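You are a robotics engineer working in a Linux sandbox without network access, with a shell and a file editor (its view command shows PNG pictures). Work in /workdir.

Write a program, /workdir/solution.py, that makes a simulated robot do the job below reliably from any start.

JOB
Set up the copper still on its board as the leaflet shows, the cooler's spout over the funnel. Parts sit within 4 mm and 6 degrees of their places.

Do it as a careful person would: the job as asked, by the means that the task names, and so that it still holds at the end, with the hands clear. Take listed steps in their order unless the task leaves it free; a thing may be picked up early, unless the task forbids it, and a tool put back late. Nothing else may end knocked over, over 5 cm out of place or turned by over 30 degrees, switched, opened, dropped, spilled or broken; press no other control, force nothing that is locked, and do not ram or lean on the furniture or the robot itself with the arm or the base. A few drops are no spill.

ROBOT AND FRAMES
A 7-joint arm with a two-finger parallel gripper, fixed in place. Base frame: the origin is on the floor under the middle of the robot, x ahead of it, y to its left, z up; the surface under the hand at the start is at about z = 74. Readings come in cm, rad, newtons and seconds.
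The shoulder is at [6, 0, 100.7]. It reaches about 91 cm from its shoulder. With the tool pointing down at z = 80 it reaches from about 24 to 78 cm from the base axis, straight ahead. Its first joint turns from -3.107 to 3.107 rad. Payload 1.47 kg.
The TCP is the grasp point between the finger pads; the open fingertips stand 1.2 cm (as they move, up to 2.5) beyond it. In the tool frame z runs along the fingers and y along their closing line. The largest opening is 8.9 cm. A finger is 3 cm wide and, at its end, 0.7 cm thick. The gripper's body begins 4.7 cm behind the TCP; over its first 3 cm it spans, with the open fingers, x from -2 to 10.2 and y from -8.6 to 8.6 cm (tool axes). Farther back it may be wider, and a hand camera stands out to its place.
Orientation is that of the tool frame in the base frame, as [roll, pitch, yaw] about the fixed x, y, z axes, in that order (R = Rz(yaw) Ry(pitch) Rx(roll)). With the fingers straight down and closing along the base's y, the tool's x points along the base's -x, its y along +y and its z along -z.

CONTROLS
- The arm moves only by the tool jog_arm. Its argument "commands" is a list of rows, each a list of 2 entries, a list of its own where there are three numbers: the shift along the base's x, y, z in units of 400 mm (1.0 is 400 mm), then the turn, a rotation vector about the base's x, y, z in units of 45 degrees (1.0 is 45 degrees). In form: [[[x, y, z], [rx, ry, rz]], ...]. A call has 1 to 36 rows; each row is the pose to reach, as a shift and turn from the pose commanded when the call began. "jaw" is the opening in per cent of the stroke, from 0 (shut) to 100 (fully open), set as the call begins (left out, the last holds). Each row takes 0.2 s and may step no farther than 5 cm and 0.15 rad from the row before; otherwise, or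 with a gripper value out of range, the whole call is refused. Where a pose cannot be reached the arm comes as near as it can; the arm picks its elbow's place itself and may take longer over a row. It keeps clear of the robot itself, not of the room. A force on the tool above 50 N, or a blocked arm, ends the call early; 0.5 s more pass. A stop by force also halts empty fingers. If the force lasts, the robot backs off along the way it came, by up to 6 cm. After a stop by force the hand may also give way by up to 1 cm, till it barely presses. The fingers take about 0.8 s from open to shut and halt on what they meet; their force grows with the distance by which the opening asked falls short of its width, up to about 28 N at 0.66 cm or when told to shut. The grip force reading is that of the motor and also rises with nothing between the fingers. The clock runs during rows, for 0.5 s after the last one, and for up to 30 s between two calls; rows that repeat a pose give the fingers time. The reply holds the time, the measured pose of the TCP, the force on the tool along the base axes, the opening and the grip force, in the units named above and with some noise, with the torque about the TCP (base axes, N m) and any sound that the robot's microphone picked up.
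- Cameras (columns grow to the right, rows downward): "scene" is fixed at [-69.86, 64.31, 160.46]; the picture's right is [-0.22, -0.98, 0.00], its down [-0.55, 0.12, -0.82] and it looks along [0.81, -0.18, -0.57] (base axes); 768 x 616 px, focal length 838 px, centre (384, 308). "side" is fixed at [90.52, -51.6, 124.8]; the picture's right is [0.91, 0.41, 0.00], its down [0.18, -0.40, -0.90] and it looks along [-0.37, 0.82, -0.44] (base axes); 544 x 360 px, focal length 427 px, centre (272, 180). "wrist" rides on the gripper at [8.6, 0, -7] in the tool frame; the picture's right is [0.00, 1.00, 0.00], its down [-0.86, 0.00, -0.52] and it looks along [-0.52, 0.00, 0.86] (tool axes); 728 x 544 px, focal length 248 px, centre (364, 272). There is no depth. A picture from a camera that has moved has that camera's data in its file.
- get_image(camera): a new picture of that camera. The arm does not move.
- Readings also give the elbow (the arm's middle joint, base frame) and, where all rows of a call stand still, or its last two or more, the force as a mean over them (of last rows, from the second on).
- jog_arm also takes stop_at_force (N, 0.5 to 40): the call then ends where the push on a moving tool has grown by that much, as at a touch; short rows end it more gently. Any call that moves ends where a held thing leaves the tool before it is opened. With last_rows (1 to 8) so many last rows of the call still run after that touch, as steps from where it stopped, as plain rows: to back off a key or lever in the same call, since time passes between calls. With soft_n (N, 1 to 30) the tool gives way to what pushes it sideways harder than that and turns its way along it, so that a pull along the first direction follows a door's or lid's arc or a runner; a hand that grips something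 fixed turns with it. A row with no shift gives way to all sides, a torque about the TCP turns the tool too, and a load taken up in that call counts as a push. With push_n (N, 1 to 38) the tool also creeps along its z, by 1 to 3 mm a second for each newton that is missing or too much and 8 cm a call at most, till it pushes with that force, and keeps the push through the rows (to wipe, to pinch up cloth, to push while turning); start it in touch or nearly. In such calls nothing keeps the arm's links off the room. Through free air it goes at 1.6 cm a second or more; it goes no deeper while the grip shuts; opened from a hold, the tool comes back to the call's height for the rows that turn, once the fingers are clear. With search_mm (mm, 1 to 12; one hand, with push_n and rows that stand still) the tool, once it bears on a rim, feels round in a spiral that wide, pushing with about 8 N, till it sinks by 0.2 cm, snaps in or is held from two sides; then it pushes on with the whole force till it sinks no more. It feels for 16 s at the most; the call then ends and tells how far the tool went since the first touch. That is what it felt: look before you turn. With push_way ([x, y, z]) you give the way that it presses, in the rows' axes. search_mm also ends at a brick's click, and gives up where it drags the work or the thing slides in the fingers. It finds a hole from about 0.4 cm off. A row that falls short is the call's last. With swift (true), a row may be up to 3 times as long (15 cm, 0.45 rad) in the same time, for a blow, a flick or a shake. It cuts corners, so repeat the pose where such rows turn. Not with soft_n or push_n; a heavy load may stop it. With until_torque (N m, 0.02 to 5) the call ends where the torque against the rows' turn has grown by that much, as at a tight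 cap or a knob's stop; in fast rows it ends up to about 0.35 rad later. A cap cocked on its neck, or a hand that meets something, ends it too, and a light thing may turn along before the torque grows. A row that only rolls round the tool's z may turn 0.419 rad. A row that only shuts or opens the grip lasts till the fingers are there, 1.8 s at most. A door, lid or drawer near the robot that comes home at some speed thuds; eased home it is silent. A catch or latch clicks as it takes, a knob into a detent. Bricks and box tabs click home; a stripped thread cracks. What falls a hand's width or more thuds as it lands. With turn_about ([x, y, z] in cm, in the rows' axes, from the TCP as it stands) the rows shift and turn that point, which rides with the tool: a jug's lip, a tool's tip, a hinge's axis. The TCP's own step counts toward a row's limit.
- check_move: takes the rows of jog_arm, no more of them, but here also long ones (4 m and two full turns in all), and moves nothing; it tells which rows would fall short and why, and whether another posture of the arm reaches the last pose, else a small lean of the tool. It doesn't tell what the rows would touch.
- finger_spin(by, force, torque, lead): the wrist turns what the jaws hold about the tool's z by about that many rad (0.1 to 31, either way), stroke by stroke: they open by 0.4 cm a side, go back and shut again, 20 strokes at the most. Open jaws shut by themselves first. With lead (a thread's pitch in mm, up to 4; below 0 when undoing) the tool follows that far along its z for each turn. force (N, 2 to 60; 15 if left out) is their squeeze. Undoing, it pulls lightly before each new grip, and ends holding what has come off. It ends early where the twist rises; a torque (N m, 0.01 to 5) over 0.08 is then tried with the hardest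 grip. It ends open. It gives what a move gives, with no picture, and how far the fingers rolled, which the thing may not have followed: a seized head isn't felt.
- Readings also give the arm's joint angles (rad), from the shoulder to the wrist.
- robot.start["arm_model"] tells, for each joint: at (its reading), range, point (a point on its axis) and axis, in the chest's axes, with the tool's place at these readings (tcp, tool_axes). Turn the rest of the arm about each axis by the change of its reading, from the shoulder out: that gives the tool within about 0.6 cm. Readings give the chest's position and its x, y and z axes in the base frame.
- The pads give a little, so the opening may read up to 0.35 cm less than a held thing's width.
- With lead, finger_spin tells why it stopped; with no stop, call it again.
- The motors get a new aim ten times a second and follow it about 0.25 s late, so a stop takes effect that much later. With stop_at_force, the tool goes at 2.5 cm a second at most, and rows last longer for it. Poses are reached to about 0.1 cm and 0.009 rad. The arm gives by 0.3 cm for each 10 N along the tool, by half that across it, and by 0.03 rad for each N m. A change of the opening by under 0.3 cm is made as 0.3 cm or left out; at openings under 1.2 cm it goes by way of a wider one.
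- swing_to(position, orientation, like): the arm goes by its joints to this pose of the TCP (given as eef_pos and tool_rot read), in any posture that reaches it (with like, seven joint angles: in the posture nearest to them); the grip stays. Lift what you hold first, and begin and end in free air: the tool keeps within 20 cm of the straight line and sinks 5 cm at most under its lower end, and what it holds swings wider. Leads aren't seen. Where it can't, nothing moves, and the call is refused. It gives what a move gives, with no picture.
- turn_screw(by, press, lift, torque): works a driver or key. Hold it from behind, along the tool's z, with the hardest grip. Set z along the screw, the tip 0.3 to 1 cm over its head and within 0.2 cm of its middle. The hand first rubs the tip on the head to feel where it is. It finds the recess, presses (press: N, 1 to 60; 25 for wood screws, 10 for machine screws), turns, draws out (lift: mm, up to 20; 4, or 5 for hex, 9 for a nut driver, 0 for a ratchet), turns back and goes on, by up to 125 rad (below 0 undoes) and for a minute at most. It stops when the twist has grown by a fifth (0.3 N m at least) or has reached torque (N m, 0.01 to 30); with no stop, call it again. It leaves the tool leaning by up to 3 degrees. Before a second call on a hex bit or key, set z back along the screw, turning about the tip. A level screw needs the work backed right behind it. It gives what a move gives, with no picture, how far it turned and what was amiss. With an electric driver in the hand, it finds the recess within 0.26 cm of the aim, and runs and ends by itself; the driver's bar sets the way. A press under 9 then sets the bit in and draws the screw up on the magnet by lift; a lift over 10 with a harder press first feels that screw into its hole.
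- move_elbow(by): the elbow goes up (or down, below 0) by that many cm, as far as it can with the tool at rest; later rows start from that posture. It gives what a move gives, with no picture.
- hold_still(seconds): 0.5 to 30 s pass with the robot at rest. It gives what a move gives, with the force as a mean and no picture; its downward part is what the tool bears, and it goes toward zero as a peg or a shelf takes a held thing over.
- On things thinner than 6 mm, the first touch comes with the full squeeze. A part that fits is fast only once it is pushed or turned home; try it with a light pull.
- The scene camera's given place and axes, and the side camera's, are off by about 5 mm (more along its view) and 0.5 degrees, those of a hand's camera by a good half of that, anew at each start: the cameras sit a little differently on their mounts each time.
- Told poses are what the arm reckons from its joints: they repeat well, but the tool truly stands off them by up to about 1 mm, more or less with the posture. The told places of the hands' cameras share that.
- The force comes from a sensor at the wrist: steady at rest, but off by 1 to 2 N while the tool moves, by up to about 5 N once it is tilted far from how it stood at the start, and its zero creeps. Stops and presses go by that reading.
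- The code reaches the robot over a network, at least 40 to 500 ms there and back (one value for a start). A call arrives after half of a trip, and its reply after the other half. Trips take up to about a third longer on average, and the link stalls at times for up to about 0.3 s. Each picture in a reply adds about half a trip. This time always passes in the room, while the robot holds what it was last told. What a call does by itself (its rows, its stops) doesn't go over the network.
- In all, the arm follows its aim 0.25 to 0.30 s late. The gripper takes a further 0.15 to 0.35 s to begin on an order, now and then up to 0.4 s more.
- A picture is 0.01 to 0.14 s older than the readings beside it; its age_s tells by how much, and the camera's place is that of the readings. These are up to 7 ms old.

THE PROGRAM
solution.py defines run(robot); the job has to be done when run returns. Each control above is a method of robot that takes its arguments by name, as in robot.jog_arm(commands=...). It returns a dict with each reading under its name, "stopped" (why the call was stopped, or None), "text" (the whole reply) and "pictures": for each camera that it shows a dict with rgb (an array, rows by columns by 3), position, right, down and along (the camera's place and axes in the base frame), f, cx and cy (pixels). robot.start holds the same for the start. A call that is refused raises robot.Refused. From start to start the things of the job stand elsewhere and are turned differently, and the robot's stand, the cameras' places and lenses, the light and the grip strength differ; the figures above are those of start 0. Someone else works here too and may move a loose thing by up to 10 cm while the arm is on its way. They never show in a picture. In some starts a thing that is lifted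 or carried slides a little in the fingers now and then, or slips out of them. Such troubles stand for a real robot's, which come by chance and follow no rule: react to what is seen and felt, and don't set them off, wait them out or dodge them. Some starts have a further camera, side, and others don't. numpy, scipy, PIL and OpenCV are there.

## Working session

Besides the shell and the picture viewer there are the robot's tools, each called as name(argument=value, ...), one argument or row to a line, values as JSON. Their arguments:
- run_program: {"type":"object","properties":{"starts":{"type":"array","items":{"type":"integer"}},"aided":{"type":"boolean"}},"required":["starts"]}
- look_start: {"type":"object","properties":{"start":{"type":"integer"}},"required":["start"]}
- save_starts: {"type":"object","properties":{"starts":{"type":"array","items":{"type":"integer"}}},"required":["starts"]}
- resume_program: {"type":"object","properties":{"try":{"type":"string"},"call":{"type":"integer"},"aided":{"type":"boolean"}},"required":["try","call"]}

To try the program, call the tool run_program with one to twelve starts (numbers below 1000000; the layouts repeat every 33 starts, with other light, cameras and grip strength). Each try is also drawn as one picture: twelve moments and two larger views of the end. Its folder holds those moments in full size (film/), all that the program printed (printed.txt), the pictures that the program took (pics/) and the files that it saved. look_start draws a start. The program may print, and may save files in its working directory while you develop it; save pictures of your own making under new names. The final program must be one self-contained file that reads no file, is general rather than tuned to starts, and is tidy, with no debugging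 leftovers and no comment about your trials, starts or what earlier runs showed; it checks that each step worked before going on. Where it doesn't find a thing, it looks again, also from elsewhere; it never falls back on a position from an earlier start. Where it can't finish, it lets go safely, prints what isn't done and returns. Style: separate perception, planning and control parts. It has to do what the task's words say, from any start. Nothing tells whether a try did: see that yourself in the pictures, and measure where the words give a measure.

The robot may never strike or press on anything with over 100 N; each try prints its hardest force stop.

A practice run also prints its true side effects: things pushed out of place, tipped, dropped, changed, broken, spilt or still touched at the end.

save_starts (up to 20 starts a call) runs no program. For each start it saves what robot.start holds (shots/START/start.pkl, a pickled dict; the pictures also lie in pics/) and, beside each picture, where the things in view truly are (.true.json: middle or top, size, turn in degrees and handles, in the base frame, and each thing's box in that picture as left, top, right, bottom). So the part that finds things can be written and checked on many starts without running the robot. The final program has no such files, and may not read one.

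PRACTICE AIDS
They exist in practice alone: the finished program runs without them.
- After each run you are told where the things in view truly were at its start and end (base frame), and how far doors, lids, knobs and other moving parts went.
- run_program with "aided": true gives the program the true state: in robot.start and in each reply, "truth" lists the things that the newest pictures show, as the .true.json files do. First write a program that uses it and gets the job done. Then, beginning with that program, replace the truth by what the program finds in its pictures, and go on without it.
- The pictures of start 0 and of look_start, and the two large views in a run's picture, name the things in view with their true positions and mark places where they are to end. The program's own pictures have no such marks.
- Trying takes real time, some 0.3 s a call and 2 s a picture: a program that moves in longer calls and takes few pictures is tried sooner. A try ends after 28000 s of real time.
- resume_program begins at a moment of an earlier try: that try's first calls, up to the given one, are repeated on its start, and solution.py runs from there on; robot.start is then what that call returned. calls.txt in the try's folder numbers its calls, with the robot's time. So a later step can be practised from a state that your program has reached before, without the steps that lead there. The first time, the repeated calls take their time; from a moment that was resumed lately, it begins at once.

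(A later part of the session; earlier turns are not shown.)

```bash
cd /workdir; cat src/f_plan.py
```

```text
# ======================================================================================
# Planning
# ======================================================================================

TILTS = np.radians([0, 10, -10, 20, -20, 30, -30, 38, 45, -45, 52, 60, -60, 68, -68, 78,
                    -78, 90, -90, 105, -105, 120, -120, 135, -135, 150, -150, 165, 180])
MOST_SLANT = np.radians(80)
STAND_OFF = 7.0
LIFT = 3.0
ROUTE_MARGIN = 2.5
LEAST_GAP = 0.28
FREE_HEIGHT = BENCH + 17


def gaps(things, points, horizon=3.0):
    """For each point, the distance to the bench or the nearest thing, up to `horizon`."""
    flat = points.reshape(-1, 3)
    nearest = np.minimum(flat[:, 2] - BENCH, horizon)
    low, high = flat.min(0) - horizon, flat.max(0) + horizon
    for name, frame in things.items():
        shape = SHAPES[name]
        middle = apply(frame, shape.middle)
        if np.linalg.norm(middle - np.clip(middle, low, high)) < shape.size:
            near = np.flatnonzero(((flat - middle) ** 2).sum(1) < (shape.size + horizon) ** 2)
            nearest[near] = np.minimum(nearest[near], shape.distance(apply(inverse(frame), flat[near])))
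    return nearest.reshape(points.shape[:-1])


def finger_gap(things, tools, opening):
    return gaps(things, apply_each(tools, finger_points(opening, links=False)), 1.2).min(-1)


def robot_gap(things, tools, joints, opening, load=None):
    """For each pose, how far the hand, the arm and the load (points in the tool frame) are from everything."""
    points = finger_points(opening) if load is None else np.vstack([finger_points(opening), load])
    spheres, radii = arm_spheres(joints)
    return np.min([gaps(things, apply_each(tools, points)).min(1),
                   gaps(things, apply_each(tools, BODY_POINTS), 3.4).min(1) - 0.3,
                   (gaps(things, spheres, 11.0) - radii).min(1)], axis=0)


def backed_off(tools, by):
    return shifted(tools, -by * tools[..., :3, 2])


def separation(a, b):
    """The distance and the angle between two poses."""
    return np.linalg.norm(a[:3, 3] - b[:3, 3]), np.linalg.norm(vector_of(b[:3, :3] @ a[:3, :3].T))


class Line:
    """A straight move of the tool."""

    def __init__(self, start, end):
        self.start, self.end = start, end

    def at(self, share):
        turn = vector_of(self.end[:3, :3] @ self.start[:3, :3].T)
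        return pose(self.start[:3, 3] * (1 - share) + self.end[:3, 3] * share, rot_of(turn * share) @ self.start[:3, :3])

    def count(self, step, turn):
        """How many steps of at most this length and this turn the move takes."""
        marks = [self.at(share) for share in np.linspace(0, 1, 7)]
        parts = np.array([separation(a, b) for a, b in zip(marks, marks[1:])])
        return max(1, int(np.ceil(6 * (parts / [step, turn]).max())))

    def sampled(self, step=2.0, turn=0.12):
        return np.array([self.at(share) for share in np.linspace(0, 1, self.count(step, turn) + 1)])


class Sweep(Line):
    """A move that goes round the shoulder and keeps an upright load upright."""

    def __init__(self, start, end):
        super().__init__(start, end)
        self.first, self.last = to_polar(start), to_polar(end)

    def at(self, share):
        return from_polar(self.first * (1 - share) + self.last * share)


def plan_line(things, start, end, joints, opening, least=LEAST_GAP / 2):
    """The joint angles at the end of a straight move, or None if the move is not free."""
    tools = Line(start, end).sampled(1.2)
    track = joints_along(tools, joints)
    if track is None or robot_gap(things, tools, track, opening).min() < least:
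        return None
    return track[-1]


def route_options(start, end, lowest):
    """Ways from one pose to another, the shortest first: up, across and down."""
    first, last = to_polar(start), to_polar(end)
    options = []
    for height in np.arange(max(min(first[2], last[2]), lowest), 126, 3.0):
        for reach in (95, 76, 66, 56, 46):
            if reach < 95 and reach > max(first[1], last[1]):
                continue
            vias = [np.r_[p[0], np.clip(p[1], 30 if reach < 95 else 0, reach), max(p[2], height), p[3:]] for p in (first, last)]
            marks = [start, from_polar(vias[0]), from_polar(vias[1]), end]
            length = sum(separation(a, b)[0] for a, b in zip(marks, marks[1:]))
            options.append((length + 0.2 * height, marks))
    for _, marks in sorted(options, key=lambda option: option[0]):
        yield [Sweep(a, b) for a, b in zip(marks, marks[1:]) if max(separation(a, b)) > 0.01]


def plan_route(things, start, end, joints, opening, load=None, lowest=0.0):
    """Free sweeps between two poses and the joint angles after them, or None."""
    ends = np.array([start, end])
    hand = np.vstack([finger_points(opening), BODY_POINTS] + ([] if load is None else [load]))
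    end_gaps = robot_gap(things, ends, np.array([joints, usual_joints(ends[1:])[0][0]]), opening, load)
    if max(separation(start, end)) <= 0.01:
        return [], joints
    for legs in route_options(start, end, lowest):
        tools = np.vstack([leg.sampled() for leg in legs])
        away = np.linalg.norm(tools[:, None, :2, 3] - ends[:, :2, 3], axis=2)
        needed = np.minimum((end_gaps - 0.4 * np.abs(end_gaps) + 0.25 * away).min(1), ROUTE_MARGIN)
        if (gaps(things, apply_each(tools, hand)).min(1) < needed).any():
            continue
        track = joints_along(tools, joints)
        if track is not None and (robot_gap(things, tools, track, opening, load) >= needed).all():
            return legs, track[-1]
    return None


def open_width(grip, spare):
    return min(grip.width + 2 * spare, FULL_OPENING)


def attitudes(grip, ends, turns):
    """The tool's possible orientations on a part that goes between two poses, each with a cost, the best first."""
    downs = [-(frame @ turns)[:, 2, :3] for frame in ends]
    found = []
    for tilt in TILTS:
        for roll in grip.rolls:
            for flip in (0, np.pi) if grip.fold < SPINS or grip.pinch else (0,):
                rotation = rot_of(np.multiply(grip.roll_axis, roll)) @ rot_y(-tilt) @ DOWN @ rot_z(flip)
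                slants = [np.arccos(np.clip((down @ rot_z(grip.phase) @ rotation[:, 2]).max(), -1, 1)) for down in downs]
                cost = abs(tilt) * (2.2 if grip.pinch else 1.2) + max(0.0, -rotation[2, 0]) + 1.5 * abs(roll - grip.rolls[0])
                if max(slants) < MOST_SLANT:
                    found.append((0.8 * np.hypot(*slants) if any(map(is_tipped, ends)) else cost, rotation))
    return sorted(found, key=lambda attitude: attitude[0])


def grasps_at(step, rotation):
    """The tool poses on a part that have this orientation, with a cost for a poor hold, the best first."""
    grip, tip = step.grip, fingertip(step.grip.width)
    band = np.linspace(*grip.band, 16)
    spots = grid([0] if grip.pinch or grip.spins == 1 else steps(1.0, 0.5), np.arange(0.1, 2.3, 0.15))
    grasps = poses(band.mean(0) - np.c_[spots[:, 0], 0 * spots[:, 0], tip - spots[:, 1]] @ rotation.T, rotation)
    sinks = np.arange(0, 2.01, 0.1)
    local = ((band - sinks[:, None, None] * UP)[None] - grasps[:, None, None, :3, 3]) @ rotation
    borne = (np.abs(local[..., 0]) < PAD_HALF_WIDTH - 0.1) & (local[..., 2] < tip - 0.1) & (local[..., 2] > tip - 3.0)
    length = borne[:, 0].mean(1) * np.linalg.norm(band[-1] - band[0])
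    depth = borne.any(2).mean(1)
    cost = 1.5 * np.maximum(0, 1 - length / 1.2) + 1.5 * (1 - depth) + 0.15 * np.abs(spots[:, 0]) + 0.02 * spots[:, 1]
    free = length > 0.3
    fingers = finger_points(grip.width)
    hand = np.vstack([fingers + np.sign(fingers) * [0, 0.6 if grip.pinch else 0.2, 0],
                      finger_points(open_width(grip, 0.9)), BODY_POINTS])
    grasps = pose(rotation=rot_z(grip.phase)) @ grasps
    free &= SHAPES[step.part].distance(apply_each(grasps, hand)).min(1) > 0.13
    order = [index for index in np.argsort(cost) if free[index]]
    return grasps[order], cost[order]


def posture_costs(things, tools, rise, opening):
    """For each tool pose: how awkward it is to get there, to rise and to back off; infinite where it cannot."""
    marks = np.vstack([tools, backed_off(tools, STAND_OFF), shifted(tools, rise * UP)])
    joints, reached = usual_joints(marks)
    cost = (0.12 * np.abs(joints[:, 6]) + 0.25 * np.abs(joints[:, 4]) + 0.6 * np.maximum(0, np.abs(joints[:, 6]) - 2.0)
            + 2.0 * np.maximum(0, 0.85 - joints[:, 3]) + 2.0 * np.maximum(0, joints[:, 3] - 2.9))
    reached &= np.abs([to_polar(tool)[3] for tool in marks]) < 2.9
    spheres, radii = arm_spheres(joints)
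    gap = np.minimum(gaps(things, apply_each(marks, BODY_POINTS)).min(1) - 0.3, (gaps(things, spheres, 10.0) - radii).min(1))
    gap = np.minimum(gap, gaps(things, apply_each(marks, finger_points(opening)[-60:])).min(1) + 1.0)
    cost += 0.5 * np.maximum(0, 2.0 - gap)
    return np.where(reached & (gap > 0.3), cost, np.inf).reshape(3, -1).max(0)


def crowding_costs(things, tools, grip):
    """A cost for fingers that come close to other things; infinite where they would touch."""
    gap = np.minimum(finger_gap(things, tools, grip.width), finger_gap(things, tools, open_width(grip, 0.5)))
    room = finger_gap(things, tools, open_width(grip, 0.9))
    return np.where(gap > LEAST_GAP, 0.25 * (2.4 - gap - room) + 2.0 * np.maximum(0, 0.45 - gap), np.inf)


@dataclass
class Transfer:
    """How a part is moved: the tool's poses where it is taken and where it is let go."""
    step: Step
    pick: np.ndarray
    place: np.ndarray
    grasp: np.ndarray
    opening: float = 0.0
    route: list = None

    @property
    def goal(self):
        return self.place @ inverse(self.grasp)

    def regrasp(self, grasp):
        self.place, self.grasp = self.goal @ grasp, grasp


def lift_of(step, things):
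    """How far the part is raised straight up when it is taken."""
    home = STEP_OF[step.part]
    seated = np.linalg.norm(things[step.part][:2, 3] - apply(things['board'], home.place)[:2]) < 4
    return home.rise if seated else LIFT


def transfer_options(step, things):
    """Pairs of a way to take the part and a way to set it down, the best first."""
    grip, others = step.grip, without(things, step.part)
    ends = ((things[step.part], lift_of(step, things)), (seat_of(step, things), step.rise))
    turns = poses(np.zeros((grip.spins, 3)), [rot_z(a) for a in 2 * np.pi * np.arange(grip.spins) / grip.spins])
    index = np.arange(grip.spins)
    matching = np.where((index[:, None] - index) * grip.fold % grip.spins == 0, 0, np.inf)
    options = []
    for base_cost, rotation in attitudes(grip, [frame for frame, _ in ends], turns):
        while options and options[0][0] < base_cost + 1.0:
            yield options.pop(0)[1]
        grasps, hold_costs = grasps_at(step, rotation)
        if not len(grasps):
            continue
        sides = []
        for frame, height in ends:
            tools = frame @ turns @ grasps[:, None]
            costs = np.tile(posture_costs(others, tools[0], height, grip.width), (len(grasps), 1))
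            usable = np.isfinite(costs[0])
            if not usable.any():
                break
            costs[:, usable] += crowding_costs(others, tools[:, usable], grip)
            sides.append((tools, costs))
        else:
            (picks, pick_costs), (places, place_costs) = sides
            total = base_cost + hold_costs[:, None, None] + pick_costs[:, :, None] + place_costs[:, None] + matching
            for _ in range(6):
                g, i, j = np.unravel_index(np.argmin(total), total.shape)
                if np.isfinite(total[g, i, j]):
                    options.append((total[g, i, j], Transfer(step, picks[g, i], places[g, j], turns[i] @ grasps[g])))
                    total[:, i] += 0.3
                    total[:, :, j] += 0.3
                    total[:, i, j] = np.inf
            options.sort(key=lambda option: option[0])
    yield from (option[1] for option in options)


def load_points(part, grasp):
    return apply(inverse(grasp), SHAPES[part].skin(1.3)[0])


def widest_opening(things, tool, grip):
    """As wide an opening as the things around the fingers leave room for."""
    tools = np.array([backed_off(tool, by) for by in (0, 1.5, 3)])
    widths = [open_width(grip, spare) for spare in ((0.45,) if grip.deeper else (1.2, 0.9, 0.7, 0.5))]
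    room = [min(finger_gap(things, tools, width).min(), 0.6) for width in widths]
    return next(width for width, gap in zip(widths, room) if gap >= max(room) - 0.1)


def can_set_down(transfer, things, tool, joints):
    """Whether the held part can be carried from this pose to its place, and let go there."""
    step = transfer.step
    hover = shifted(transfer.place, step.rise * UP)
    way = plan_route(things, tool, hover, joints, step.grip.width, load_points(step.part, transfer.grasp))
    at = way if way is None else plan_line(things, hover, transfer.place, way[1], step.grip.width)
    clear = backed_off(transfer.place, STAND_OFF)
    return at is not None and plan_line(things, transfer.place, clear, at, open_width(step.grip, 0.5)) is not None


def plan_transfer(step, things, tool, joints, tries=40):
    """The best transfer of which every move is free, or None."""
    others = without(things, step.part)
    for transfer, _ in zip(transfer_options(step, things), range(tries)):
        transfer.opening = widest_opening(others, transfer.pick, step.grip)
        ready, lifted = backed_off(transfer.pick, STAND_OFF), shifted(transfer.pick, lift_of(step, things) * UP)
        way = plan_route(things, tool, ready, joints, transfer.opening, lowest=FREE_HEIGHT)
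        if way is None:
            continue
        transfer.route, at = way
        at = plan_line(others, ready, transfer.pick, at, transfer.opening)
        at = at if at is None else plan_line(others, transfer.pick, lifted, at, step.grip.width)
        if at is not None and can_set_down(transfer, others, lifted, at):
            return transfer
    return None


def built_before(step, things):
    """Where the things will be when it is this step's turn."""
    return {**things, **{earlier.part: things['board'] @ pose(earlier.place) for earlier in STEPS[:STEPS.index(STEP_OF[step.part])]}}


def free_spots(part, things, bench, near):
    """Poses in which a part can stand on the bench with room round it, the handiest first."""
    if part == 'pipe':
        return [things['cradle']] if 'cradle' in things else []
    places = grid(*[middle + steps(64, 2.0) for middle in SHOULDER[:2]], [BENCH + 9])
    distance = np.linalg.norm(places[:, :2] - SHOULDER[:2], axis=1)
    places = places[(distance > 32) & (distance < 62) & (depth_in(bench, places) > 0.7 * SHAPES[part].size)]
    taken = np.vstack([apply(frame, SHAPES[name].skin(2.0)[0]) for name, frame in things.items()])
    room = np.array([np.linalg.norm(taken[:, :2] - place[:2], axis=1).min() for place in places]) - SHAPES[part].size
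    places, room = places[room > 1.5] * [1, 1, 0] + BENCH * UP, room[room > 1.5]
    merit = np.minimum(room, 8) - 0.1 * np.linalg.norm(places[:, :2] - near[:2], axis=1)
    return [pose(places[index]) for index in best_apart(places, merit, 3, 12)]


def aside_poses(part, things, bench, rest):
    """Poses on free spots for a part that rests like this; if it lies, with its top toward the robot."""
    for spot in free_spots(part, things, bench, things[part][:3, 3]):
        if is_tipped(rest):
            yaws = heading(SHOULDER - spot[:3, 3]) - heading(rest[:3, 2]) + np.array([0, 0.7, -0.7])
        else:
            yaws = np.arange(6 if part == 'bucket' else 1) * np.pi / 3
        for yaw in yaws:
            goal = pose(rotation=rot_z(yaw)) @ rest
            yield spot @ shifted(goal, -apply(goal, SHAPES[part].middle) * [1, 1, 0] * is_tipped(rest))


def plan_aside(part, things, bench, tool, joints, helps, rest=np.eye(4)):
    """A transfer that sets a part aside so that `helps` holds for the things afterwards, or None."""
    for goal in aside_poses(part, things, bench, rest):
        transfer = plan_transfer(STEP_OF[part].aside(goal), things, tool, joints, 12)
        if transfer is not None and helps({**things, part: goal}):
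            return transfer
    return None


def poised_over(part, things):
    """A tool pose high over a part, and its joint angles."""
    tool = from_polar([heading(things[part][:3, 3] - SHOULDER), 40, BENCH + 42, 0, 0, 0])
    return tool, usual_joints(tool[None])[0][0]


def can_do(step, things):
    """Whether a step could be done with the things standing like this."""
    return plan_transfer(step, things, *poised_over(step.part, things), 20) is not None


def can_take(step, things):
    """Whether the fingers can get at a part at all."""
    return next(transfer_options(step.aside(things[step.part]), things), None) is not None


def plan_progress(step, things, bench, tool, joints):
    """The transfer that does a step; else one that stands the part up on a free spot, or lays it so that it can be."""
    def stand_up(now, *start):
        return plan_aside(step.part, now, bench, *start, lambda later: can_do(step, later))

    def in_reach(later):
        return can_do(step, later) or stand_up(later, *poised_over(step.part, later)) is not None

    transfer = plan_transfer(step, things, tool, joints)
    if transfer is None and can_take(step, things):
        transfer = stand_up(things, tool, joints)
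        lean = lean_of(things[step.part])
        for rest in sorted(rests_of(step.part), key=lean_of) if step.part != 'pipe' else []:
            if transfer is None and lean - 2.0 < lean_of(rest) < min(lean + 0.2, 2.6):
                transfer = plan_aside(step.part, things, bench, tool, joints, in_reach, rest)
    return transfer


def plan_next(step, things, bench, tool, joints):
    """A transfer that brings a step nearer, if need be by clearing a neighbour away; or None."""
    transfer = plan_progress(step, things, bench, tool, joints)
    place = things[step.part][:3, 3]
    loose = {other.part: np.linalg.norm(things[other.part][:3, 3] - place) - SHAPES[other.part].size
             for other in steps_left(things) if other.part != step.part and other.part in things}
    near = [name for name in sorted(loose, key=loose.get) if loose[name] < 12][:4]
    for group in [[name] for name in near] + [near[:count] for count in range(2, len(near) + 1)]:
        def helps(later):
            return plan_progress(step, without(later, *group[1:]), bench, *poised_over(step.part, later)) is not None

        if transfer is None and helps(without(things, group[0])):
            transfer = plan_aside(group[0], things, bench, tool, joints, helps)
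    return transfer


def plan_early(step, things, bench, tool, joints):
    """A transfer that fetches a part now if the still, as it grows, would bar the way to it; else None."""
    def in_reach(now):
        return can_do(step, built_before(step, now))

    far = np.linalg.norm(things[step.part][:2, 3] - SHOULDER[:2]) > 60
    return plan_aside(step.part, things, bench, tool, joints, in_reach) if far and not in_reach(things) else None


def plan_set_down(transfer, things, bench, tool, joints):
    """A transfer that leaves the part in the hand on a free spot, or None."""
    step, grasp = transfer.step, transfer.grasp
    for spot in free_spots(step.part, things, bench, tool[:3, 3]):
        yaws = [0] if step.part == 'pipe' else steps(np.pi, np.pi / 8)
        goals = np.array([turned(spot, rot_z(yaw), spot[:3, 3]) for yaw in yaws])
        costs = posture_costs(things, goals @ grasp, LIFT, step.grip.width) + crowding_costs(things, goals @ grasp, step.grip)
        for index in np.argsort(costs)[:3]:
            option = Transfer(step.aside(goals[index]), transfer.pick, goals[index] @ grasp, grasp)
            if np.isfinite(costs[index]) and can_set_down(option, things, tool, joints):
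                return option
    return None


def survey_views(bearing, side):
    """Polar poses from which the camera sees the whole bench, round the board's bearing."""
    rows = [(-0.6, 57, 104, 0, -0.55), (0, 57, 104, 0, -0.55), (0.6, 57, 104, 0, -0.55), (0.65, 35, 102, 0, -0.4),
            (0, 33, 102, 0, -0.4), (-0.65, 35, 102, 0, -0.4), (0, 48, 97, -1.9, -0.1), (0, 48, 97, 1.9, -0.1)]
    return [np.array([bearing + side * offset, distance, height, side * twist, 0, lean]) for offset, distance, height, twist, lean in rows]


def other_views(bearing):
    """Polar poses that look at the bench from elsewhere and from nearer."""
    rows = [(offset, 34, 95, twist, -0.3) for offset, twist in ((-1.1, 0), (-0.65, 1.2), (-0.2, -1.2), (0.2, 1.2), (0.65, -1.2), (1.1, 0))]
    rows += [(offset, 62, 102, 0, -0.5) for offset in (1.0, 0.3, -0.3, -1.0)]
    return [np.array([bearing + offset, distance, height, twist, 0, lean]) for offset, distance, height, twist, lean in rows]


def views_of(place, height=19.0):
    """Polar poses that look at one place from three sides."""
    bearing, distance = heading(place - SHOULDER), np.linalg.norm(place[:2] - SHOULDER[:2])
    top = place[2] + height
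    if distance > 64:
        far = min((distance - 64) / 24, 1.0)
        return [np.array([bearing + side * 0.16, 65 + 8 * far, top + 1, -side * 0.6, 0, -0.38 - 0.22 * far]) for side in (0, 1, -1)]
    return [np.array([bearing, max(distance + 2, 31), top, twist, 0, -0.35]) for twist in (0, 1.5, -1.5)]


def plan_view(things, view, tool, joints, opening, load=None):
    """A way to a polar pose, or to the lowest free one above it; None if there is none."""
    for rise in np.arange(0, 25, 3.0):
        goal = from_polar(view + [0, 0, rise, 0, 0, 0])
        posture, reached = usual_joints(goal[None])
        if reached[0] and robot_gap(things, goal[None], posture, opening, load)[0] > 2.9:
            way = plan_route(things, tool, goal, joints, opening, load, FREE_HEIGHT)
            if way is not None:
                return way[0]
    return None
```

```bash
cd /workdir; cat src/g_control.py
```

```text
# ======================================================================================
# Control
# ======================================================================================

TOUCH = 4.0
ROWS_PER_CALL = 36
SEATED = 0.3
NUDGES = np.vstack([np.zeros(3), circle(0.22, 0, 6), np.zeros(3), circle(0.42, 0, 6)])
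MOST_MOVES = 8
MOST_SETBACKS = 40


class Setback(Exception):
    """A move did not do what it was meant to do; `place` is where to look for the cause."""

    def __init__(self, text, place=None):
        super().__init__(text)
        self.place = place


def eased(count):
    """Shares of a way of so many steps, with shorter steps at its ends."""
    index = np.arange(count + 2)
    speeds = np.minimum(1, 0.35 * np.minimum(index + 1, count + 2 - index))
    return np.cumsum(speeds) / speeds.sum()


class Arm:
    """The robot's controls, in poses and cm."""

    def __init__(self, robot):
        self.robot, self.reading = robot, robot.start

    @property
    def twisted(self):
        """Whether the elbow or the wrist has wandered far from the usual posture."""
        return abs(self.joints[2]) > 1.2 or abs(self.joints[4]) > 1.4

    @property
    def tool(self):
        return pose(self.reading['eef_pos'], Rotation.from_euler('xyz', self.reading['tool_rot']).as_matrix())

    @property
    def joints(self):
        return np.array(self.reading['joint angles'])

    @property
    def opening(self):
        return self.reading['opening']

    def _call(self, control, **arguments):
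        try:
            self.reading = control(**arguments)
        except self.robot.Refused as refusal:
            raise Setback(f'the robot refused a move ({refusal})') from None

    def jog(self, tools, opening=None, **options):
        """Passes through the poses, one to a row; returns why it stopped early, if it did."""
        if opening is not None:
            options['jaw'] = float(np.clip(100 * opening / FULL_OPENING, 0, 100))
        for first in range(0, len(tools), ROWS_PER_CALL):
            now = self.tool
            rows = [[((tool[:3, 3] - now[:3, 3]) / 40).tolist(), (vector_of(tool[:3, :3] @ now[:3, :3].T) / (np.pi / 4)).tolist()]
                    for tool in tools[first:first + ROWS_PER_CALL]]
            self._call(self.robot.jog_arm, commands=rows, **options)
            if self.reading['stopped']:
                return self.reading['stopped']
        return None

    def glide(self, legs, step=4.4, turn=0.13, opening=None):
        """Runs along the legs, slowing down at the ends of each."""
        calls = [[]]
        for leg in legs:
            tools = [leg.at(share) for share in eased(leg.count(step, turn))]
            if calls[-1] and len(calls[-1]) + len(tools) > ROWS_PER_CALL:
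                calls.append([])
            calls[-1] += tools
        for tools in calls:
            stopped = self.jog(tools or [self.tool], opening)
            if stopped or (tools and separation(self.tool, tools[-1])[0] > 1.0):
                raise Setback(f'the arm did not get through ({stopped})')

    def move_to(self, tool, step=2.0):
        self.glide([Line(self.tool, tool)], step, 0.08)

    def try_to(self, tool, step=2.0):
        """Goes straight toward a pose, as far as the arm reaches."""
        line = Line(self.tool, tool)
        stopped = self.jog([line.at(share) for share in eased(line.count(step, 0.08))])
        if stopped:
            raise Setback(f'the arm did not get through ({stopped})')

    def feel_along(self, marks, force=TOUCH):
        """Goes through (pose, step) marks until it touches something; tells why it stopped on the way."""
        starts = [self.tool] + [tool for tool, _ in marks]
        tools = [row for start, (end, step) in zip(starts, marks) for row in Line(start, end).sampled(step, 0.03)[1:]]
        return self.jog(tools, stop_at_force=force)

    def swing_to(self, tool):
        """Goes to a pose in free air with the elbow up and the wrist untwisted."""
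        angles = Rotation.from_matrix(tool[:3, :3]).as_euler('xyz')
        self._call(self.robot.swing_to, position=tool[:3, 3].tolist(), orientation=angles.tolist(),
                   like=usual_joints(tool[None])[0][0].tolist())

    def set_opening(self, opening):
        self.jog([self.tool], opening)

    def photo(self, mount):
        return Picture(self.robot.get_image(camera='wrist')['pictures']['wrist'], mount, self.tool, self.opening)


class Lookout:
    """Takes the hand's camera to where it sees the things."""

    def __init__(self, arm, watch):
        self.arm, self.watch = arm, watch
        self.bearing = to_polar(arm.tool)[0]

    def photo(self):
        return self.arm.photo(self.watch.mount)

    def go_to(self, view):
        """Goes to a polar pose, or a free one above it; tells whether there was a way."""
        legs = plan_view(self.watch.things, view, self.arm.tool, self.arm.joints, self.arm.opening)
        if legs is not None:
            self.arm.glide(legs)
        return legs is not None

    def photos_from(self, views):
        pictures = []
        for view in views:
            if self.arm.twisted:
                self.untwist()
            if self.go_to(view):
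                pictures.append(self.photo())
        return pictures

    def untwist(self, things=None, load=None):
        """Brings the arm into its usual posture, high over everything."""
        arm = self.arm
        high = np.array([to_polar(arm.tool)[0], 42, BENCH + 46 + 8 * (load is not None), 0, 0, -0.3 * (load is None)])
        legs = plan_view(things or self.watch.things, high, arm.tool, arm.joints, arm.opening, load)
        if legs is not None:
            arm.glide(legs)
        else:
            now = to_polar(arm.tool)
            arm.feel_along([(from_polar([now[0], min(now[1], 58), max(now[2] + 1, high[2]), *now[3:]]), 0.5)], 2 * TOUCH)
        if arm.tool[2, 3] < high[2] - 14:
            raise Setback('the arm cannot rise')
        arm.swing_to(from_polar(high))

    def survey(self):
        """Finds all the things at the start."""
        arm, watch = self.arm, self.watch
        arm.move_to(shifted(arm.tool, UP * max(0, BENCH + 33 - arm.tool[2, 3])), 4.0)
        arm.swing_to(from_polar([self.bearing, 48, BENCH + 33, 0, 0, -0.5]))
        self.bearing = watch.board_bearing(arm.robot.start['pictures']['scene'])
        pictures = self.photos_from(survey_views(self.bearing, 1 if to_polar(arm.tool)[0] < self.bearing else -1))
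        watch.find_all(pictures, self.middle)
        if 'board' in watch.things:
            self.bearing = heading(watch.things['board'][:3, 3] - SHOULDER)
        self._find_missing(pictures, self.middle, 66, 2)
        if self.wanted:
            self._find_missing(pictures + self.photos_from(other_views(self.bearing)), self.middle, 66, 4)

    @property
    def middle(self):
        return from_polar([self.bearing, 55, BENCH, 0, 0, 0])[:3, 3]

    @property
    def wanted(self):
        return [name for name in self.watch.missing if name == 'board' or name in STEP_OF]

    def _find_missing(self, pictures, middle, reach, ways):
        """Seeks what is missing in the pictures, and takes a closer look at what they show only faintly."""
        watch = self.watch
        for _ in range(2):
            if watch.missing:
                watch.find(watch.missing, pictures, middle, reach, ways)
            faint = [name for name in watch.things if name in STEP_OF and watch.certainty[name] < SURE]
            for name in faint:
                pictures += self._look_closely(name, ways)
            if not set(faint) & set(self.wanted):
                return

    def _look_closely(self, name, ways):
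        watch = self.watch
        place = apply(watch.things[name], SHAPES[name].middle)
        pictures = self.photos_from(views_of(place, 11 + SHAPES[name].size))
        if pictures:
            watch.find([name], pictures, place, 2 * SHAPES[name].size + 4, ways)
        watch.certainty[name] = SURE
        return pictures

    def search(self, place):
        """Checks the things round a place and seeks what is lost, there and then everywhere."""
        watch, pictures = self.watch, []
        for views, middle, reach in ((views_of(np.r_[place[:2], BENCH], 24), place, 26),
                                     (survey_views(self.bearing, 1), self.middle, 66), (other_views(self.bearing), self.middle, 66)):
            pictures += self.photos_from(views)
            watch.forget(*watch.gone(pictures, watch.things))
            if pictures:
                self._find_missing(pictures, middle, reach, 4)
            if not self.wanted:
                return

    def expect(self, picture, names):
        """Raises a setback if the picture shows that any of these things has gone from its place."""
        gone = self.watch.gone([picture], names)
        if gone:
            place = self.watch.things[gone[0]][:3, 3]
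            self.watch.forget(*gone)
            raise Setback(f'not where it was: the {", the ".join(gone)}', place)

    def check_placed(self, step, seat):
        """Sees how a part sits that has just been let go, from other sides too if there is doubt."""
        watch, part = self.watch, step.part
        pictures = [self.photo()]
        watch.note(part, watch.at_seat(part, seat, pictures))
        if watch.certainty[part] < LIKELY + 0.05 or misfit(step, watch.things) > 0.7 or part == 'bucket':
            pictures += self.photos_from(views_of(apply(seat, SHAPES[part].middle), 11 + SHAPES[part].size))
            watch.note(part, watch.at_seat(part, seat, pictures))
        if watch.certainty[part] < GONE:
            watch.forget(part)
            raise Setback(f'the {part} did not stay where it was put', seat[:3, 3])
        if watch.certainty[part] < LIKELY + 0.05:
            watch.dim.add(part)
        watch.certainty[part] = SURE
        if step.spot is None:
            watch.placed.add(part)


class Mover:
    """Takes a part, carries it and sets it down."""

    def __init__(self, arm, lookout):
        self.arm, self.lookout, self.watch = arm, lookout, lookout.watch
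        self.transfer, self.grasp, self.grip_opening = None, None, 0.0

    @property
    def others(self):
        return without(self.watch.things, self.transfer.step.part)

    @property
    def holding(self):
        return self.transfer is not None and self.arm.opening > 0.25

    def move(self, transfer):
        if self._approach(transfer):
            self._take(transfer)
            self._deliver()

    def _approach(self, transfer):
        """Goes up to the part and looks at it; tells whether the plan still fits."""
        watch, part = self.watch, transfer.step.part
        self.arm.glide(transfer.route, opening=transfer.opening)
        picture, before = self.lookout.photo(), watch.things[part]
        sighting = watch.follow(part, [picture])
        distance, angle = separation(sighting.frame @ transfer.grasp, transfer.pick)
        if sighting.score < LIKELY - 0.05 or (has_yaw(part) and distance > 0.5):
            watch.forget(part)
            raise Setback(f'the {part} is not where it was', before[:3, 3])
        watch.things[part] = sighting.frame
        self.lookout.expect(picture, watch.neighbours(part))
        transfer.pick = sighting.frame @ transfer.grasp
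        return distance < 0.5 and angle < 0.15

    def _take(self, transfer):
        arm, step, pick = self.arm, transfer.step, transfer.pick
        frame, lift, grip = self.watch.things[step.part], lift_of(step, self.watch.things), step.grip
        arm.feel_along([(backed_off(pick, 4.5), 0.5), (backed_off(pick, 0.6), 0.5), (backed_off(pick, -grip.deeper), 0.2)])
        reached = (arm.tool[:3, 3] - pick[:3, 3]) @ pick[:3, 2] > -0.3
        if reached:
            if grip.deeper:
                arm.move_to(shifted(arm.tool, 0.08 * UP))
            transfer.regrasp(inverse(frame) @ arm.tool)
            arm.set_opening(0)
        if not reached or abs(arm.opening - grip.width + 0.1) > min(0.6, 0.5 * grip.width):
            arm.set_opening(transfer.opening)
            arm.move_to(backed_off(pick, STAND_OFF))
            self.watch.forget(step.part)
            raise Setback(f'the fingers missed the {step.part}', frame[:3, 3])
        self.transfer, self.grasp, self.grip_opening = transfer, transfer.grasp, arm.opening
        self.watch.placed.discard(step.part)
        arm.move_to(shifted(arm.tool, lift * UP), 1.0)

    def _check_hold(self):
        change, self.grip_opening = abs(self.arm.opening - self.grip_opening), self.arm.opening
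        if not self.holding or change > 0.5:
            raise Setback(f'the {self.transfer.step.part} has slipped')

    def _deliver(self):
        arm, transfer = self.arm, self.transfer
        step = transfer.step
        self._check_hold()
        way = plan_route(self.others, arm.tool, shifted(transfer.place, step.rise * UP), arm.joints, arm.opening,
                         load_points(step.part, transfer.grasp))
        if way is None:
            raise Setback(f'there is no free way for the {step.part}')
        arm.glide(way[0], 3.2, 0.11)
        self._line_up()
        self._lower()
        seat = shifted(transfer.goal, (arm.tool - transfer.place)[:3, 3] * [1, 1, 0])
        self.watch.things[step.part] = seat
        self._let_go()
        self.lookout.check_placed(step, seat)

    def _line_up(self):
        """Looks at the held part and its seat until it hangs right over it."""
        arm, watch, transfer = self.arm, self.watch, self.transfer
        step = transfer.step
        for _ in range(3):
            self._check_hold()
            picture = self.lookout.photo()
            spin = inverse(seat_of(step, watch.things))[:3, :3] @ transfer.goal[:3, :3]
            sighting = watch.in_hand(step, picture, self.grasp)
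            if sighting.support < 0.33:
                if step.spot is None:
                    raise Setback(f'the {step.part} does not hang as it should')
                return
            watch.things[step.part] = sighting.frame
            transfer.grasp = inverse(sighting.frame) @ picture.tool
            self.lookout.expect(picture, step.bases)
            for base in step.bases:
                watch.settle(base, picture)
            transfer.place = seat_of(step, watch.things) @ pose(rotation=spin) @ transfer.grasp
            hover = shifted(transfer.place, step.rise * UP)
            distance, angle = separation(arm.tool, hover)
            if distance < 0.6 and angle < 0.06:
                return
            arm.move_to(hover)

    def _lower(self):
        """Lowers the part till it touches; where it catches on a rim, tries again a little to the side."""
        arm, transfer = self.arm, self.transfer
        step = transfer.step
        short = self._feel_down(transfer.place)
        for nudge in NUDGES:
            if short < SEATED or step.spot is not None:
                return
            if not nudge.any():
                arm.move_to(shifted(transfer.place, step.rise * UP), 1.0)
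                self._line_up()
            elif short < step.entry + 0.5:
                arm.move_to(shifted(arm.tool, 0.5 * UP), 0.5)
            else:
                break
            short = self._feel_down(shifted(transfer.place, nudge))
        if short < SEATED:
            return
        arm.move_to(shifted(transfer.place, step.rise * UP), 1.0)
        raise Setback(f'the {step.part} does not go into its place')

    def _feel_down(self, place):
        """Goes down to a pose, and on from each touch for as long as the part sinks; returns how far short it ends."""
        arm, step = self.arm, self.transfer.step
        short = arm.tool[2, 3] - place[2, 3]
        while True:
            marks = [(min(short, step.rise - 0.8), 0.4), (step.entry + 0.3, 0.4), (0.4, 0.15 + 0.03 * step.entry), (-0.8, 0.12)]
            arm.feel_along([(shifted(place, height * UP), pace) for height, pace in marks if height <= short], 3.0)
            self._check_hold()
            before, short = short, arm.tool[2, 3] - place[2, 3]
            if short < SEATED or short > before - 0.15:
                return short
            place = shifted(place, (arm.tool - place)[:3, 3] * [1, 1, 0])

    def _let_go(self):
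        arm = self.arm
        arm.set_opening(widest_opening(self.others, arm.tool, self.transfer.step.grip))
        self.transfer = None
        arm.try_to(backed_off(arm.tool, STAND_OFF), 1.6)

    def empty_hand(self):
        """Sets down what the hand still holds; forgets where a part is that it has lost."""
        arm, watch = self.arm, self.watch
        if self.holding:
            arm.set_opening(0)
        if self.holding:
            self.grip_opening = arm.opening
            if arm.twisted:
                self.lookout.untwist(self.others, load_points(self.transfer.step.part, self.transfer.grasp))
            transfer = plan_set_down(self.transfer, self.others, watch.bench, arm.tool, arm.joints)
            back = self.transfer.step.aside(self.transfer.pick @ inverse(self.transfer.grasp))
            self.transfer = transfer or replace(self.transfer, step=back, place=self.transfer.pick)
            self._deliver()
        elif self.transfer is not None:
            watch.forget(self.transfer.step.part)
            self.transfer = None
            arm.move_to(shifted(arm.tool, LIFT * UP))


class Job:
    """Builds the still step by step, and deals with what goes wrong on the way."""

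    def __init__(self, robot):
        self.arm = Arm(robot)
        self.watch = Watch(self.arm.tool, robot.start['pictures']['wrist'])
        self.lookout = Lookout(self.arm, self.watch)
        self.mover = Mover(self.arm, self.lookout)
        self.moves = dict.fromkeys(STEP_OF, 0)
        self.placings = dict.fromkeys(STEP_OF, 0)
        self.unchecked = list(STEPS)

    def _plan(self, planner, step):
        return planner(step, self.watch.things, self.watch.bench, self.arm.tool, self.arm.joints)

    def _fetch_early(self):
        while self.unchecked:
            step = self.unchecked.pop()
            transfer = self._plan(plan_early, step) if step.part in self.watch.things else None
            if transfer is not None:
                self.unchecked += [step] * (self.moves[step.part] < 2)
                self.moves[step.part] += 1
                self.mover.move(transfer)

    def _next_step(self):
        left = steps_left(self.watch.things, [part for part, count in self.placings.items() if count > 2])
        return left[0] if left else None

    def _work(self):
        """Does the steps that are left; returns what keeps it from going on, if anything does."""
        if 'board' not in self.watch.things:
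            return 'the board cannot be found'
        self._fetch_early()
        while step := self._next_step():
            if step.part not in self.watch.things:
                self.lookout.search(self.lookout.middle)
                if step.part not in self.watch.things:
                    return f'the {step.part} cannot be found'
                continue
            if self.moves[step.part] >= MOST_MOVES:
                return f'the {step.part} cannot be put in its place'
            self.moves[step.part] += 1
            if self.arm.twisted:
                self.lookout.untwist()
            transfer = self._plan(plan_next, step)
            if transfer is None:
                self.lookout.untwist()
                transfer = self._plan(plan_next, step)
            if transfer is None:
                self.moves[step.part] += 2
                place = self.watch.things[step.part][:3, 3]
                self.watch.forget(step.part)
                raise Setback(f'the {step.part} cannot be reached', place)
            self.mover.move(transfer)
            self.placings[step.part] += misfit(step, self.watch.things) < 2
        self._inspect()
        return None

    def _inspect(self):
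        """Looks the finished still over from both ends."""
        board = self.watch.things['board']
        for along in (RECEIVER, STILL):
            for picture in self.lookout.photos_from(views_of(apply(board, [along, 0, 0]), 36)[:1]):
                self.lookout.expect(picture, [*STEP_OF, 'board'])

    def run(self):
        trouble, obstacle = None, 'too much went wrong'
        for _ in range(MOST_SETBACKS):
            try:
                if self.watch.bench is None:
                    self.lookout.survey()
                elif trouble is not None:
                    self.mover.empty_hand()
                    self.lookout.search(trouble)
                obstacle = self._work()
                break
            except Setback as setback:
                print(f'Setback: {setback}.')
                trouble = self.arm.tool[:3, 3] if setback.place is None else setback.place
        self._finish(obstacle)

    def _finish(self, obstacle):
        try:
            self.mover.empty_hand()
            self.lookout.go_to(np.array([to_polar(self.arm.tool)[0], 36, BENCH + 44, 0, 0, -0.3]))
        except Setback as setback:
            print(f'The hand could not be taken clear: {setback}.')
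        left = [step.part for step in steps_left(self.watch.things)]
        if obstacle:
            print(f'Stopped: {obstacle}.')
        print(f'Not done: {", ".join(left)}.' if left else 'The still is set up.')


def run(robot):
    Job(robot).run()
```

```bash
cd /workdir; cat dev/hooks.py; cat dev/cfg.py; cat dev/droptest.py; cat dev/t16.py; cat dev/show.py; cat dev/tsearch.py
```

```text
# ---- dev hooks ----
import sys,os,pickle,time
sys.path.insert(0,'/workdir/dev')
import tr as _tr
np.set_printoptions(suppress=True,linewidth=200,precision=2)
class _M: pass
_m=_M();_m.rot_z,_m.rot_y,_m.pose=rot_z,rot_y,pose
D=_M();D.truth={};D.raw={};D.n=0;D.calls=0;D.t0=time.time();D.job=None;D.log=open('log.txt','w',buffering=1);D.depth=0
def _p(*a): print(*a,file=D.log)
_print=print
def print(*a,**k):
    if 'file' not in k: _print('!!',*a,'[call %d pic %d]'%(D.calls,D.n),file=D.log);_print(*a,'[call %d pic %d]'%(D.calls,D.n))
    else: _print(*a,**k)
def _truth(L):
    if L:
        D.truth.update(_tr.frames(_m,L));D.raw.update({_tr.NAMES.get(t['name'],t['name']):t for t in L})
def _err(name,frame):
    if name not in D.raw or frame is None: return ''
    t=D.raw[name];c=apply(frame,[2.3*(name=='bucket'),0,t['size'][2]/2])
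    return 'err %s lean %.1f/%s'%(c-t['centre'],np.degrees(lean_of(frame)),t['tilt'])+(' dyaw %.1f'%np.degrees(wrap(yaw_of(frame)-np.radians(t['yaw']),np.pi/2 if name=='stand' else 2*np.pi)) if has_yaw(name) else '')
class _Robot:
    def __init__(s,r): s.r=r;s.start=r.start;s.Refused=r.Refused;_truth(r.start.get('truth'));pickle.dump(r.start,open('start.pkl','wb'))
    def __getattr__(s,k):
        f=getattr(s.r,k)
        def g(**kw):
            D.calls+=1
            o=f(**kw);_truth(o.get('truth'))
            if k=='get_image':
                a=D.job.arm;p=dict(o['pictures'][kw['camera']]);p.update(nominal=D.job.watch.mount.nominal,tcp=a.tool[:3,3],R=a.tool[:3,:3],q=a.joints,opening=a.opening,truth=o.get('truth'),things=dict(D.job.watch.things),mount=D.job.watch.mount.error.copy(),call=D.calls,bench=D.job.watch.bench,field=D.job.watch.field,transfer=None if D.job.mover.transfer is None else (D.job.mover.transfer.step.part,D.job.mover.grasp))
                p['rgb']=cv2.imencode('.png',p['rgb'])[1]
                pickle.dump(p,open('p%03d.pkl'%D.n,'wb'));_p(' [pic %d call %d %ds]'%(D.n,D.calls,time.time()-D.t0));D.n+=1
            elif o['stopped'] or k!='jog_arm' or 'short' in o['text'] or 'jaw' in kw or 'stop_at_force' in kw or 'heard' in o['text'] or 'sound' in o['text']:
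                _p('  call',D.calls,k,{a:round(b,1) for a,b in kw.items() if a in('jaw','stop_at_force')},'->',np.array(o['eef_pos']),'F',np.array(o['force']),'open',o['opening'],o['grasp_force'],(o['stopped'] or '')[:60],*(['q',np.array(o['joint angles'])] if 'stop_at_force' not in kw else []),*[l for l in o['text'].split('\n') if 'sound' in l or 'heard' in l or 'short' in l])
            return o
        return g
def _wrapfit(name):
    f=getattr(Watch,name)
    def g(s,what,*a,**k):
        n=getattr(what,'part',what);before=s.things.get(n);t=time.time();r=f(s,what,*a,**k)
        if name=='in_hand': before=s.things[n]
        if name=='at_seat': before=a[0]
        if r is None or (name=='check' and r.score>.5): return r
        mv='' if before is None or r.frame is None else 'moved %s %.1fdeg'%(r.frame[:3,3]-before[:3,3],np.degrees(separation(r.frame,before)[1]))
        _p('  %s %s sc %.2f sup %.2f n %d'%(name,n,r.score,r.support,r.count),mv,_err(n,r.frame),*(('at',r.frame[:3,3],'%.0fs'%(time.time()-t)) if name=='_sight' and r.frame is not None else ()));return r
    setattr(Watch,name,g)
for _n in('follow','in_hand','settle','at_seat','check','_sight'): _wrapfit(_n)
_fa=Watch.find_all
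def _fa2(s,*a):
    _fa(s,*a);_p('mount',s.mount.error[:3],np.degrees(s.mount.error[3:]),'missing',s.missing)
Watch.find_all=_fa2
_mv=Mover.move
def _mv2(s,r):
    st=r.step;_p('== %s%s call %d %ds'%(st.part,' ASIDE' if st.spot is not None else '',D.calls,time.time()-D.t0),'tilt %.0f'%np.degrees(np.arccos(-r.grasp[2,2])),to_polar(r.pick),to_polar(r.place),'q3 %.1f'%s.arm.joints[2])
    if st.spot is not None: print('aside',st.part)
    _mv(s,r)
Mover.move=_mv2
_fd=Mover._feel_down
def _fd2(s,pl):
    r=_fd(s,pl);_p('  touch short %.2f'%r,(s.arm.tool-pl)[:3,3])
    if r>=SEATED: print('jam',s.transfer.step.part,'%.2f'%r)
    return r
Mover._feel_down=_fd2
_cp=Lookout.check_placed
def _cp2(s,step,seat):
    _cp(s,step,seat);n=step.part
    _p('  PLACED',n,'misfit %.2f'%misfit(step,s.watch.things),apply(inverse(s.watch.things['board']),s.watch.things[n][:3,3])-step.place,*(('TRUE',apply(inverse(D.truth['board']),D.truth[n][:3,3])-step.place,D.raw[n]['tilt']) if n in D.truth and 'board' in D.truth else ()))
    if misfit(step,s.watch.things)>1: print('misfit',n,'%.2f'%misfit(step,s.watch.things))
Lookout.check_placed=_cp2
def run(robot):
    D.job=Job(_Robot(robot));D.job.run();print('real %ds'%(time.time()-D.t0))
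ORDER=[('thermometer','funnel','wick','basket','helmet','flask','burner','column','coil','pipe'),('funnel','thermometer','coil','pot','dish','bucket','pedestal','stand','basket','pipe')]
_lost=set();_miss=Watch.missing.fget
Watch.missing=property(lambda s:[n for n in _miss(s) if n not in _lost])
other_views=lambda b:[]
def run(robot):
    D.job=j=Job(_Robot(robot));a,w,mv,lk=j.arm,j.watch,j.mover,j.lookout;rng=np.random.default_rng()
    lk.survey();no=int(os.getcwd().split('start')[-1])
    for n in ORDER[no%len(ORDER)]:
        step=STEP_OF[n];t0=time.time()
        try:
            if n not in w.things: continue
            if a.twisted: lk.untwist()
            tr=plan_transfer(replace(step,spot=w.things['board']@pose(step.place)),w.things,a.tool,a.joints)
            if tr is None or not mv._approach(tr): print(n,'skipped');continue
            mv._take(tr)
            way=plan_route(mv.others,a.tool,shifted(tr.place,tr.step.rise*UP),a.joints,a.opening,load_points(n,tr.grasp))
            T=[leg.at(x) for leg in way[0] for x in eased(leg.count(3.2,.11))];k=max(2,min(int(rng.integers(3,11)),len(T)-4))
            if k>2: a.jog(T[:k-2])
            a.jog(T[k-2:k+3],min(a.opening+1.2,8.8));a.set_opening(0);z=(T[k]@inverse(tr.grasp))[2,3]-74
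        except Setback as e: print(n,'setback',e);z=-1
        D.raw.pop(n,None);trouble=a.tool[:3,3];res=[]
        for _ in range(5):
            try:
                if trouble is not None:
                    mv.empty_hand();p0=D.n;lk.search(trouble);trouble=None
                    t=D.raw.get(n,{});res.append('[pics %d-%d true %s tilt %s; %s]'%(p0,D.n-1,t.get('centre'),t.get('tilt'),_err(n,w.things[n]) if n in w.things else 'NOT FOUND'))
                if n not in w.things: _lost.add(n);break
                if lean_of(w.things[n])<.1: break
                if a.twisted: lk.untwist()
                tr=None
                for spot in free_spots(n,w.things,w.bench,w.things[n][:3,3])[:1]: tr=plan_progress(step.aside(spot),w.things,w.bench,a.tool,a.joints)
                if tr is None: res.append('NO PLAN');break
                mv.move(tr);res.append('moved: '+_err(n,w.things[n]))
            except Setback as e:
                res.append('setback %s'%e);trouble=a.tool[:3,3] if e.place is None else e.place
        print('DROP',n,'h%.0f'%z,*res,'%ds'%(time.time()-t0))
from t14 import *
run=sys.argv[1];p=load(run,8);W0=p['things'];rng=np.random.default_rng(int(sys.argv[2]))
for st in m.STEPS:
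    if len(sys.argv)>3 and st.part not in sys.argv[3:]: continue
    W=m.built_before(st,W0);sh=m.SHAPES[st.part]
    for rest in m.rests_of(st.part):
        for _ in range(300):
            a=rng.uniform();c=W0[st.part][:3,3]*(1-a*.5)+W0['board'][:3,3]*a*.5+np.r_[rng.normal(0,5,2),0];c[2]=74
            g=m.pose(rotation=m.rot_z(rng.uniform(0,7)))@rest;g=m.shifted(g,c-m.apply(g,sh.middle)*[1,1,0]);pts=m.apply(g,sh.skin(.6)[0])
            if m.gaps(m.without(W,st.part),pts+[0,0,.01],3)[pts[:,2]>74.8].min()>.3 and not m.over('board',W,pts).any(): break
        else: print(st.part,'no place');continue
        W2={**W,st.part:g};chain(W2,st,p['bench'],*m.poised_over(st.part,W2),'%s lean %d r%d:'%(st.part,np.degrees(m.lean_of(g)),np.linalg.norm(c[:2]-m.SHOULDER[:2])))
"usage: show.py RUN pic[:name[:half]] ...  (name -> zoom + overlay of believed pose)"
import sys;sys.path.insert(0,'/workdir/dev')
from ov import *
import tr
m=loadsrc('a_head','b_shapes','c_hand','d_see','e_find')
def load(run,k):
    run=run if '/' in run else glob.glob(f'/workdir/runs/{run}*')[0]
    p=pickle.load(open(f'{run}/p{k:03d}.pkl','rb'));p['rgb']=cv2.imdecode(p['rgb'],1);return p
def picture(p,err=None):
    mt=m.Mount(p['nominal'] if 'nominal' in p else m.inverse(m.pose(p['tcp'],p['R']))@m.camera_pose(p));mt.error=p['mount'] if err is None else err
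    return m.Picture(p,mt,m.pose(p['tcp'],p['R']) if p['rgb'].shape[0]==544 else None,p['opening'])
def zoom(P,name,fr,half=None,N=420,others=()):
    sh=m.SHAPES[name];c=m.apply(fr,sh.middle);uv=P.project(c[None])[0]
    h=(half or sh.size*1.15)*P.focal/((c-P.eye)@P.frame[:3,2]);s=N/2/h
    A=np.array([[s,0,N/2-s*uv[0]],[0,s,N/2-s*uv[1]]])
    im=gamma(cv2.warpAffine(P.rgb,A,(N,N),flags=cv2.INTER_CUBIC),.7).copy()
    pts,nr=m.visible_edges(P,sh,fr,others);off,st=m.match_edges(P,pts,nr,2)
    for (u,v),o,t in zip(P.project(pts)@A[:,:2].T+A[:,2],off,st): cv2.circle(im,(int(u*16),int(v*16)),17,(0,255,0) if t>.3 and abs(o)<1 else (255,0,255),-1,cv2.LINE_AA,4)
    return im
if __name__=='__main__':
    ims=[]
    for a in sys.argv[2:]:
        a=a.split(':');p=load(sys.argv[1],int(a[0]));P=picture(p)
        if len(a)==1: im=np.zeros((420,420,3),np.uint8);im[:314]=gamma(cv2.resize(P.rgb,(420,314),interpolation=cv2.INTER_AREA),.8)
        else:
            n=a[1].rstrip('!')
            if a[1].endswith('!'): fr=m.shifted(tr.frames(m,p['truth'])[n],[0,0,0])
            else:
                try: fr=load(sys.argv[1],int(a[0])+1)['things'][n]
                except FileNotFoundError: fr=p['things'][n]
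            im=zoom(P,n,fr,float(a[2]) if len(a)>2 else None)
        cv2.putText(im,':'.join(a),(4,412),0,.5,(255,255,0));ims.append(im)
    sheet(ims,min(4,len(ims)))
"tsearch.py RUN pics(comma) names(comma) x,y [reach]: replay a search"
from data import *
import time
from show import load
m=loadsrc('a_head','b_shapes','c_hand','d_see','e_find')
def setup(run,ks):
    ps=[load(run,k) for k in ks];p=ps[-1]
    w=m.Watch(np.eye(4),pickle.load(open(glob.glob(f'/workdir/runs/{run}*')[0]+'/start.pkl','rb'))['pictures']['wrist']);w.mount.nominal=p['nominal'];w.mount.error=p['mount']
    w.things=dict(p['things']);w.certainty=dict.fromkeys(w.things,1.);w.bench=p['bench'];w.field=p['field']
    P=[m.Picture(q,w.mount,m.pose(q['tcp'],q['R']),q['opening']) for q in ps]
    T={}
    for q in ps:
        for t in q['truth'] or []: T[tr.NAMES.get(t['name'],t['name'])]=t
    w.placed={s.part for s in m.STEPS if m.misfit(s,w.things)<1.5}
    return w,P,T
def derr(n,f,T):
    if n not in T or f is None: return -1
    t=T[n];return round(float(np.linalg.norm(m.apply(f,[2.3*(n=='bucket'),0,t['size'][2]/2])-t['centre'])),1)
def wrap(T):
    for fn in ('seek','at_seat'):
        def mk(f,fn):
            def g(w,n,*a):
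                t=time.time();r=f(w,n,*a)
                print('  ',fn,n,(len(a[1]),a[2]) if fn=='seek' else '','sc %.2f sup %.2f n %d'%(r.score,r.support,r.count),'err',derr(n,r.frame,T),'' if r.frame is None else ('lean %.0f/%s'%(np.degrees(m.lean_of(r.frame)),T.get(n,{}).get('tilt')),r.frame[:3,3].round(1)),'%.0fs'%(time.time()-t));return r
            return g
        setattr(m.Watch,fn,mk(getattr(m.Watch,fn),fn))
if __name__=='__main__':
    w,P,T=setup(sys.argv[1],list(map(int,sys.argv[2].split(','))));names=sys.argv[3].split(',');wrap(T)
    mid=np.r_[list(map(float,sys.argv[4].split(','))),74]
    print('gone',w.gone(P,w.things),[(n,T[n]['centre'],T[n]['tilt']) for n in names if n in T])
    w.find(names,P,mid,float(sys.argv[5]) if len(sys.argv)>5 else 26,4)
    print({n:(round(w.certainty[n],2),derr(n,w.things[n],T)) for n in names if n in w.things})
```

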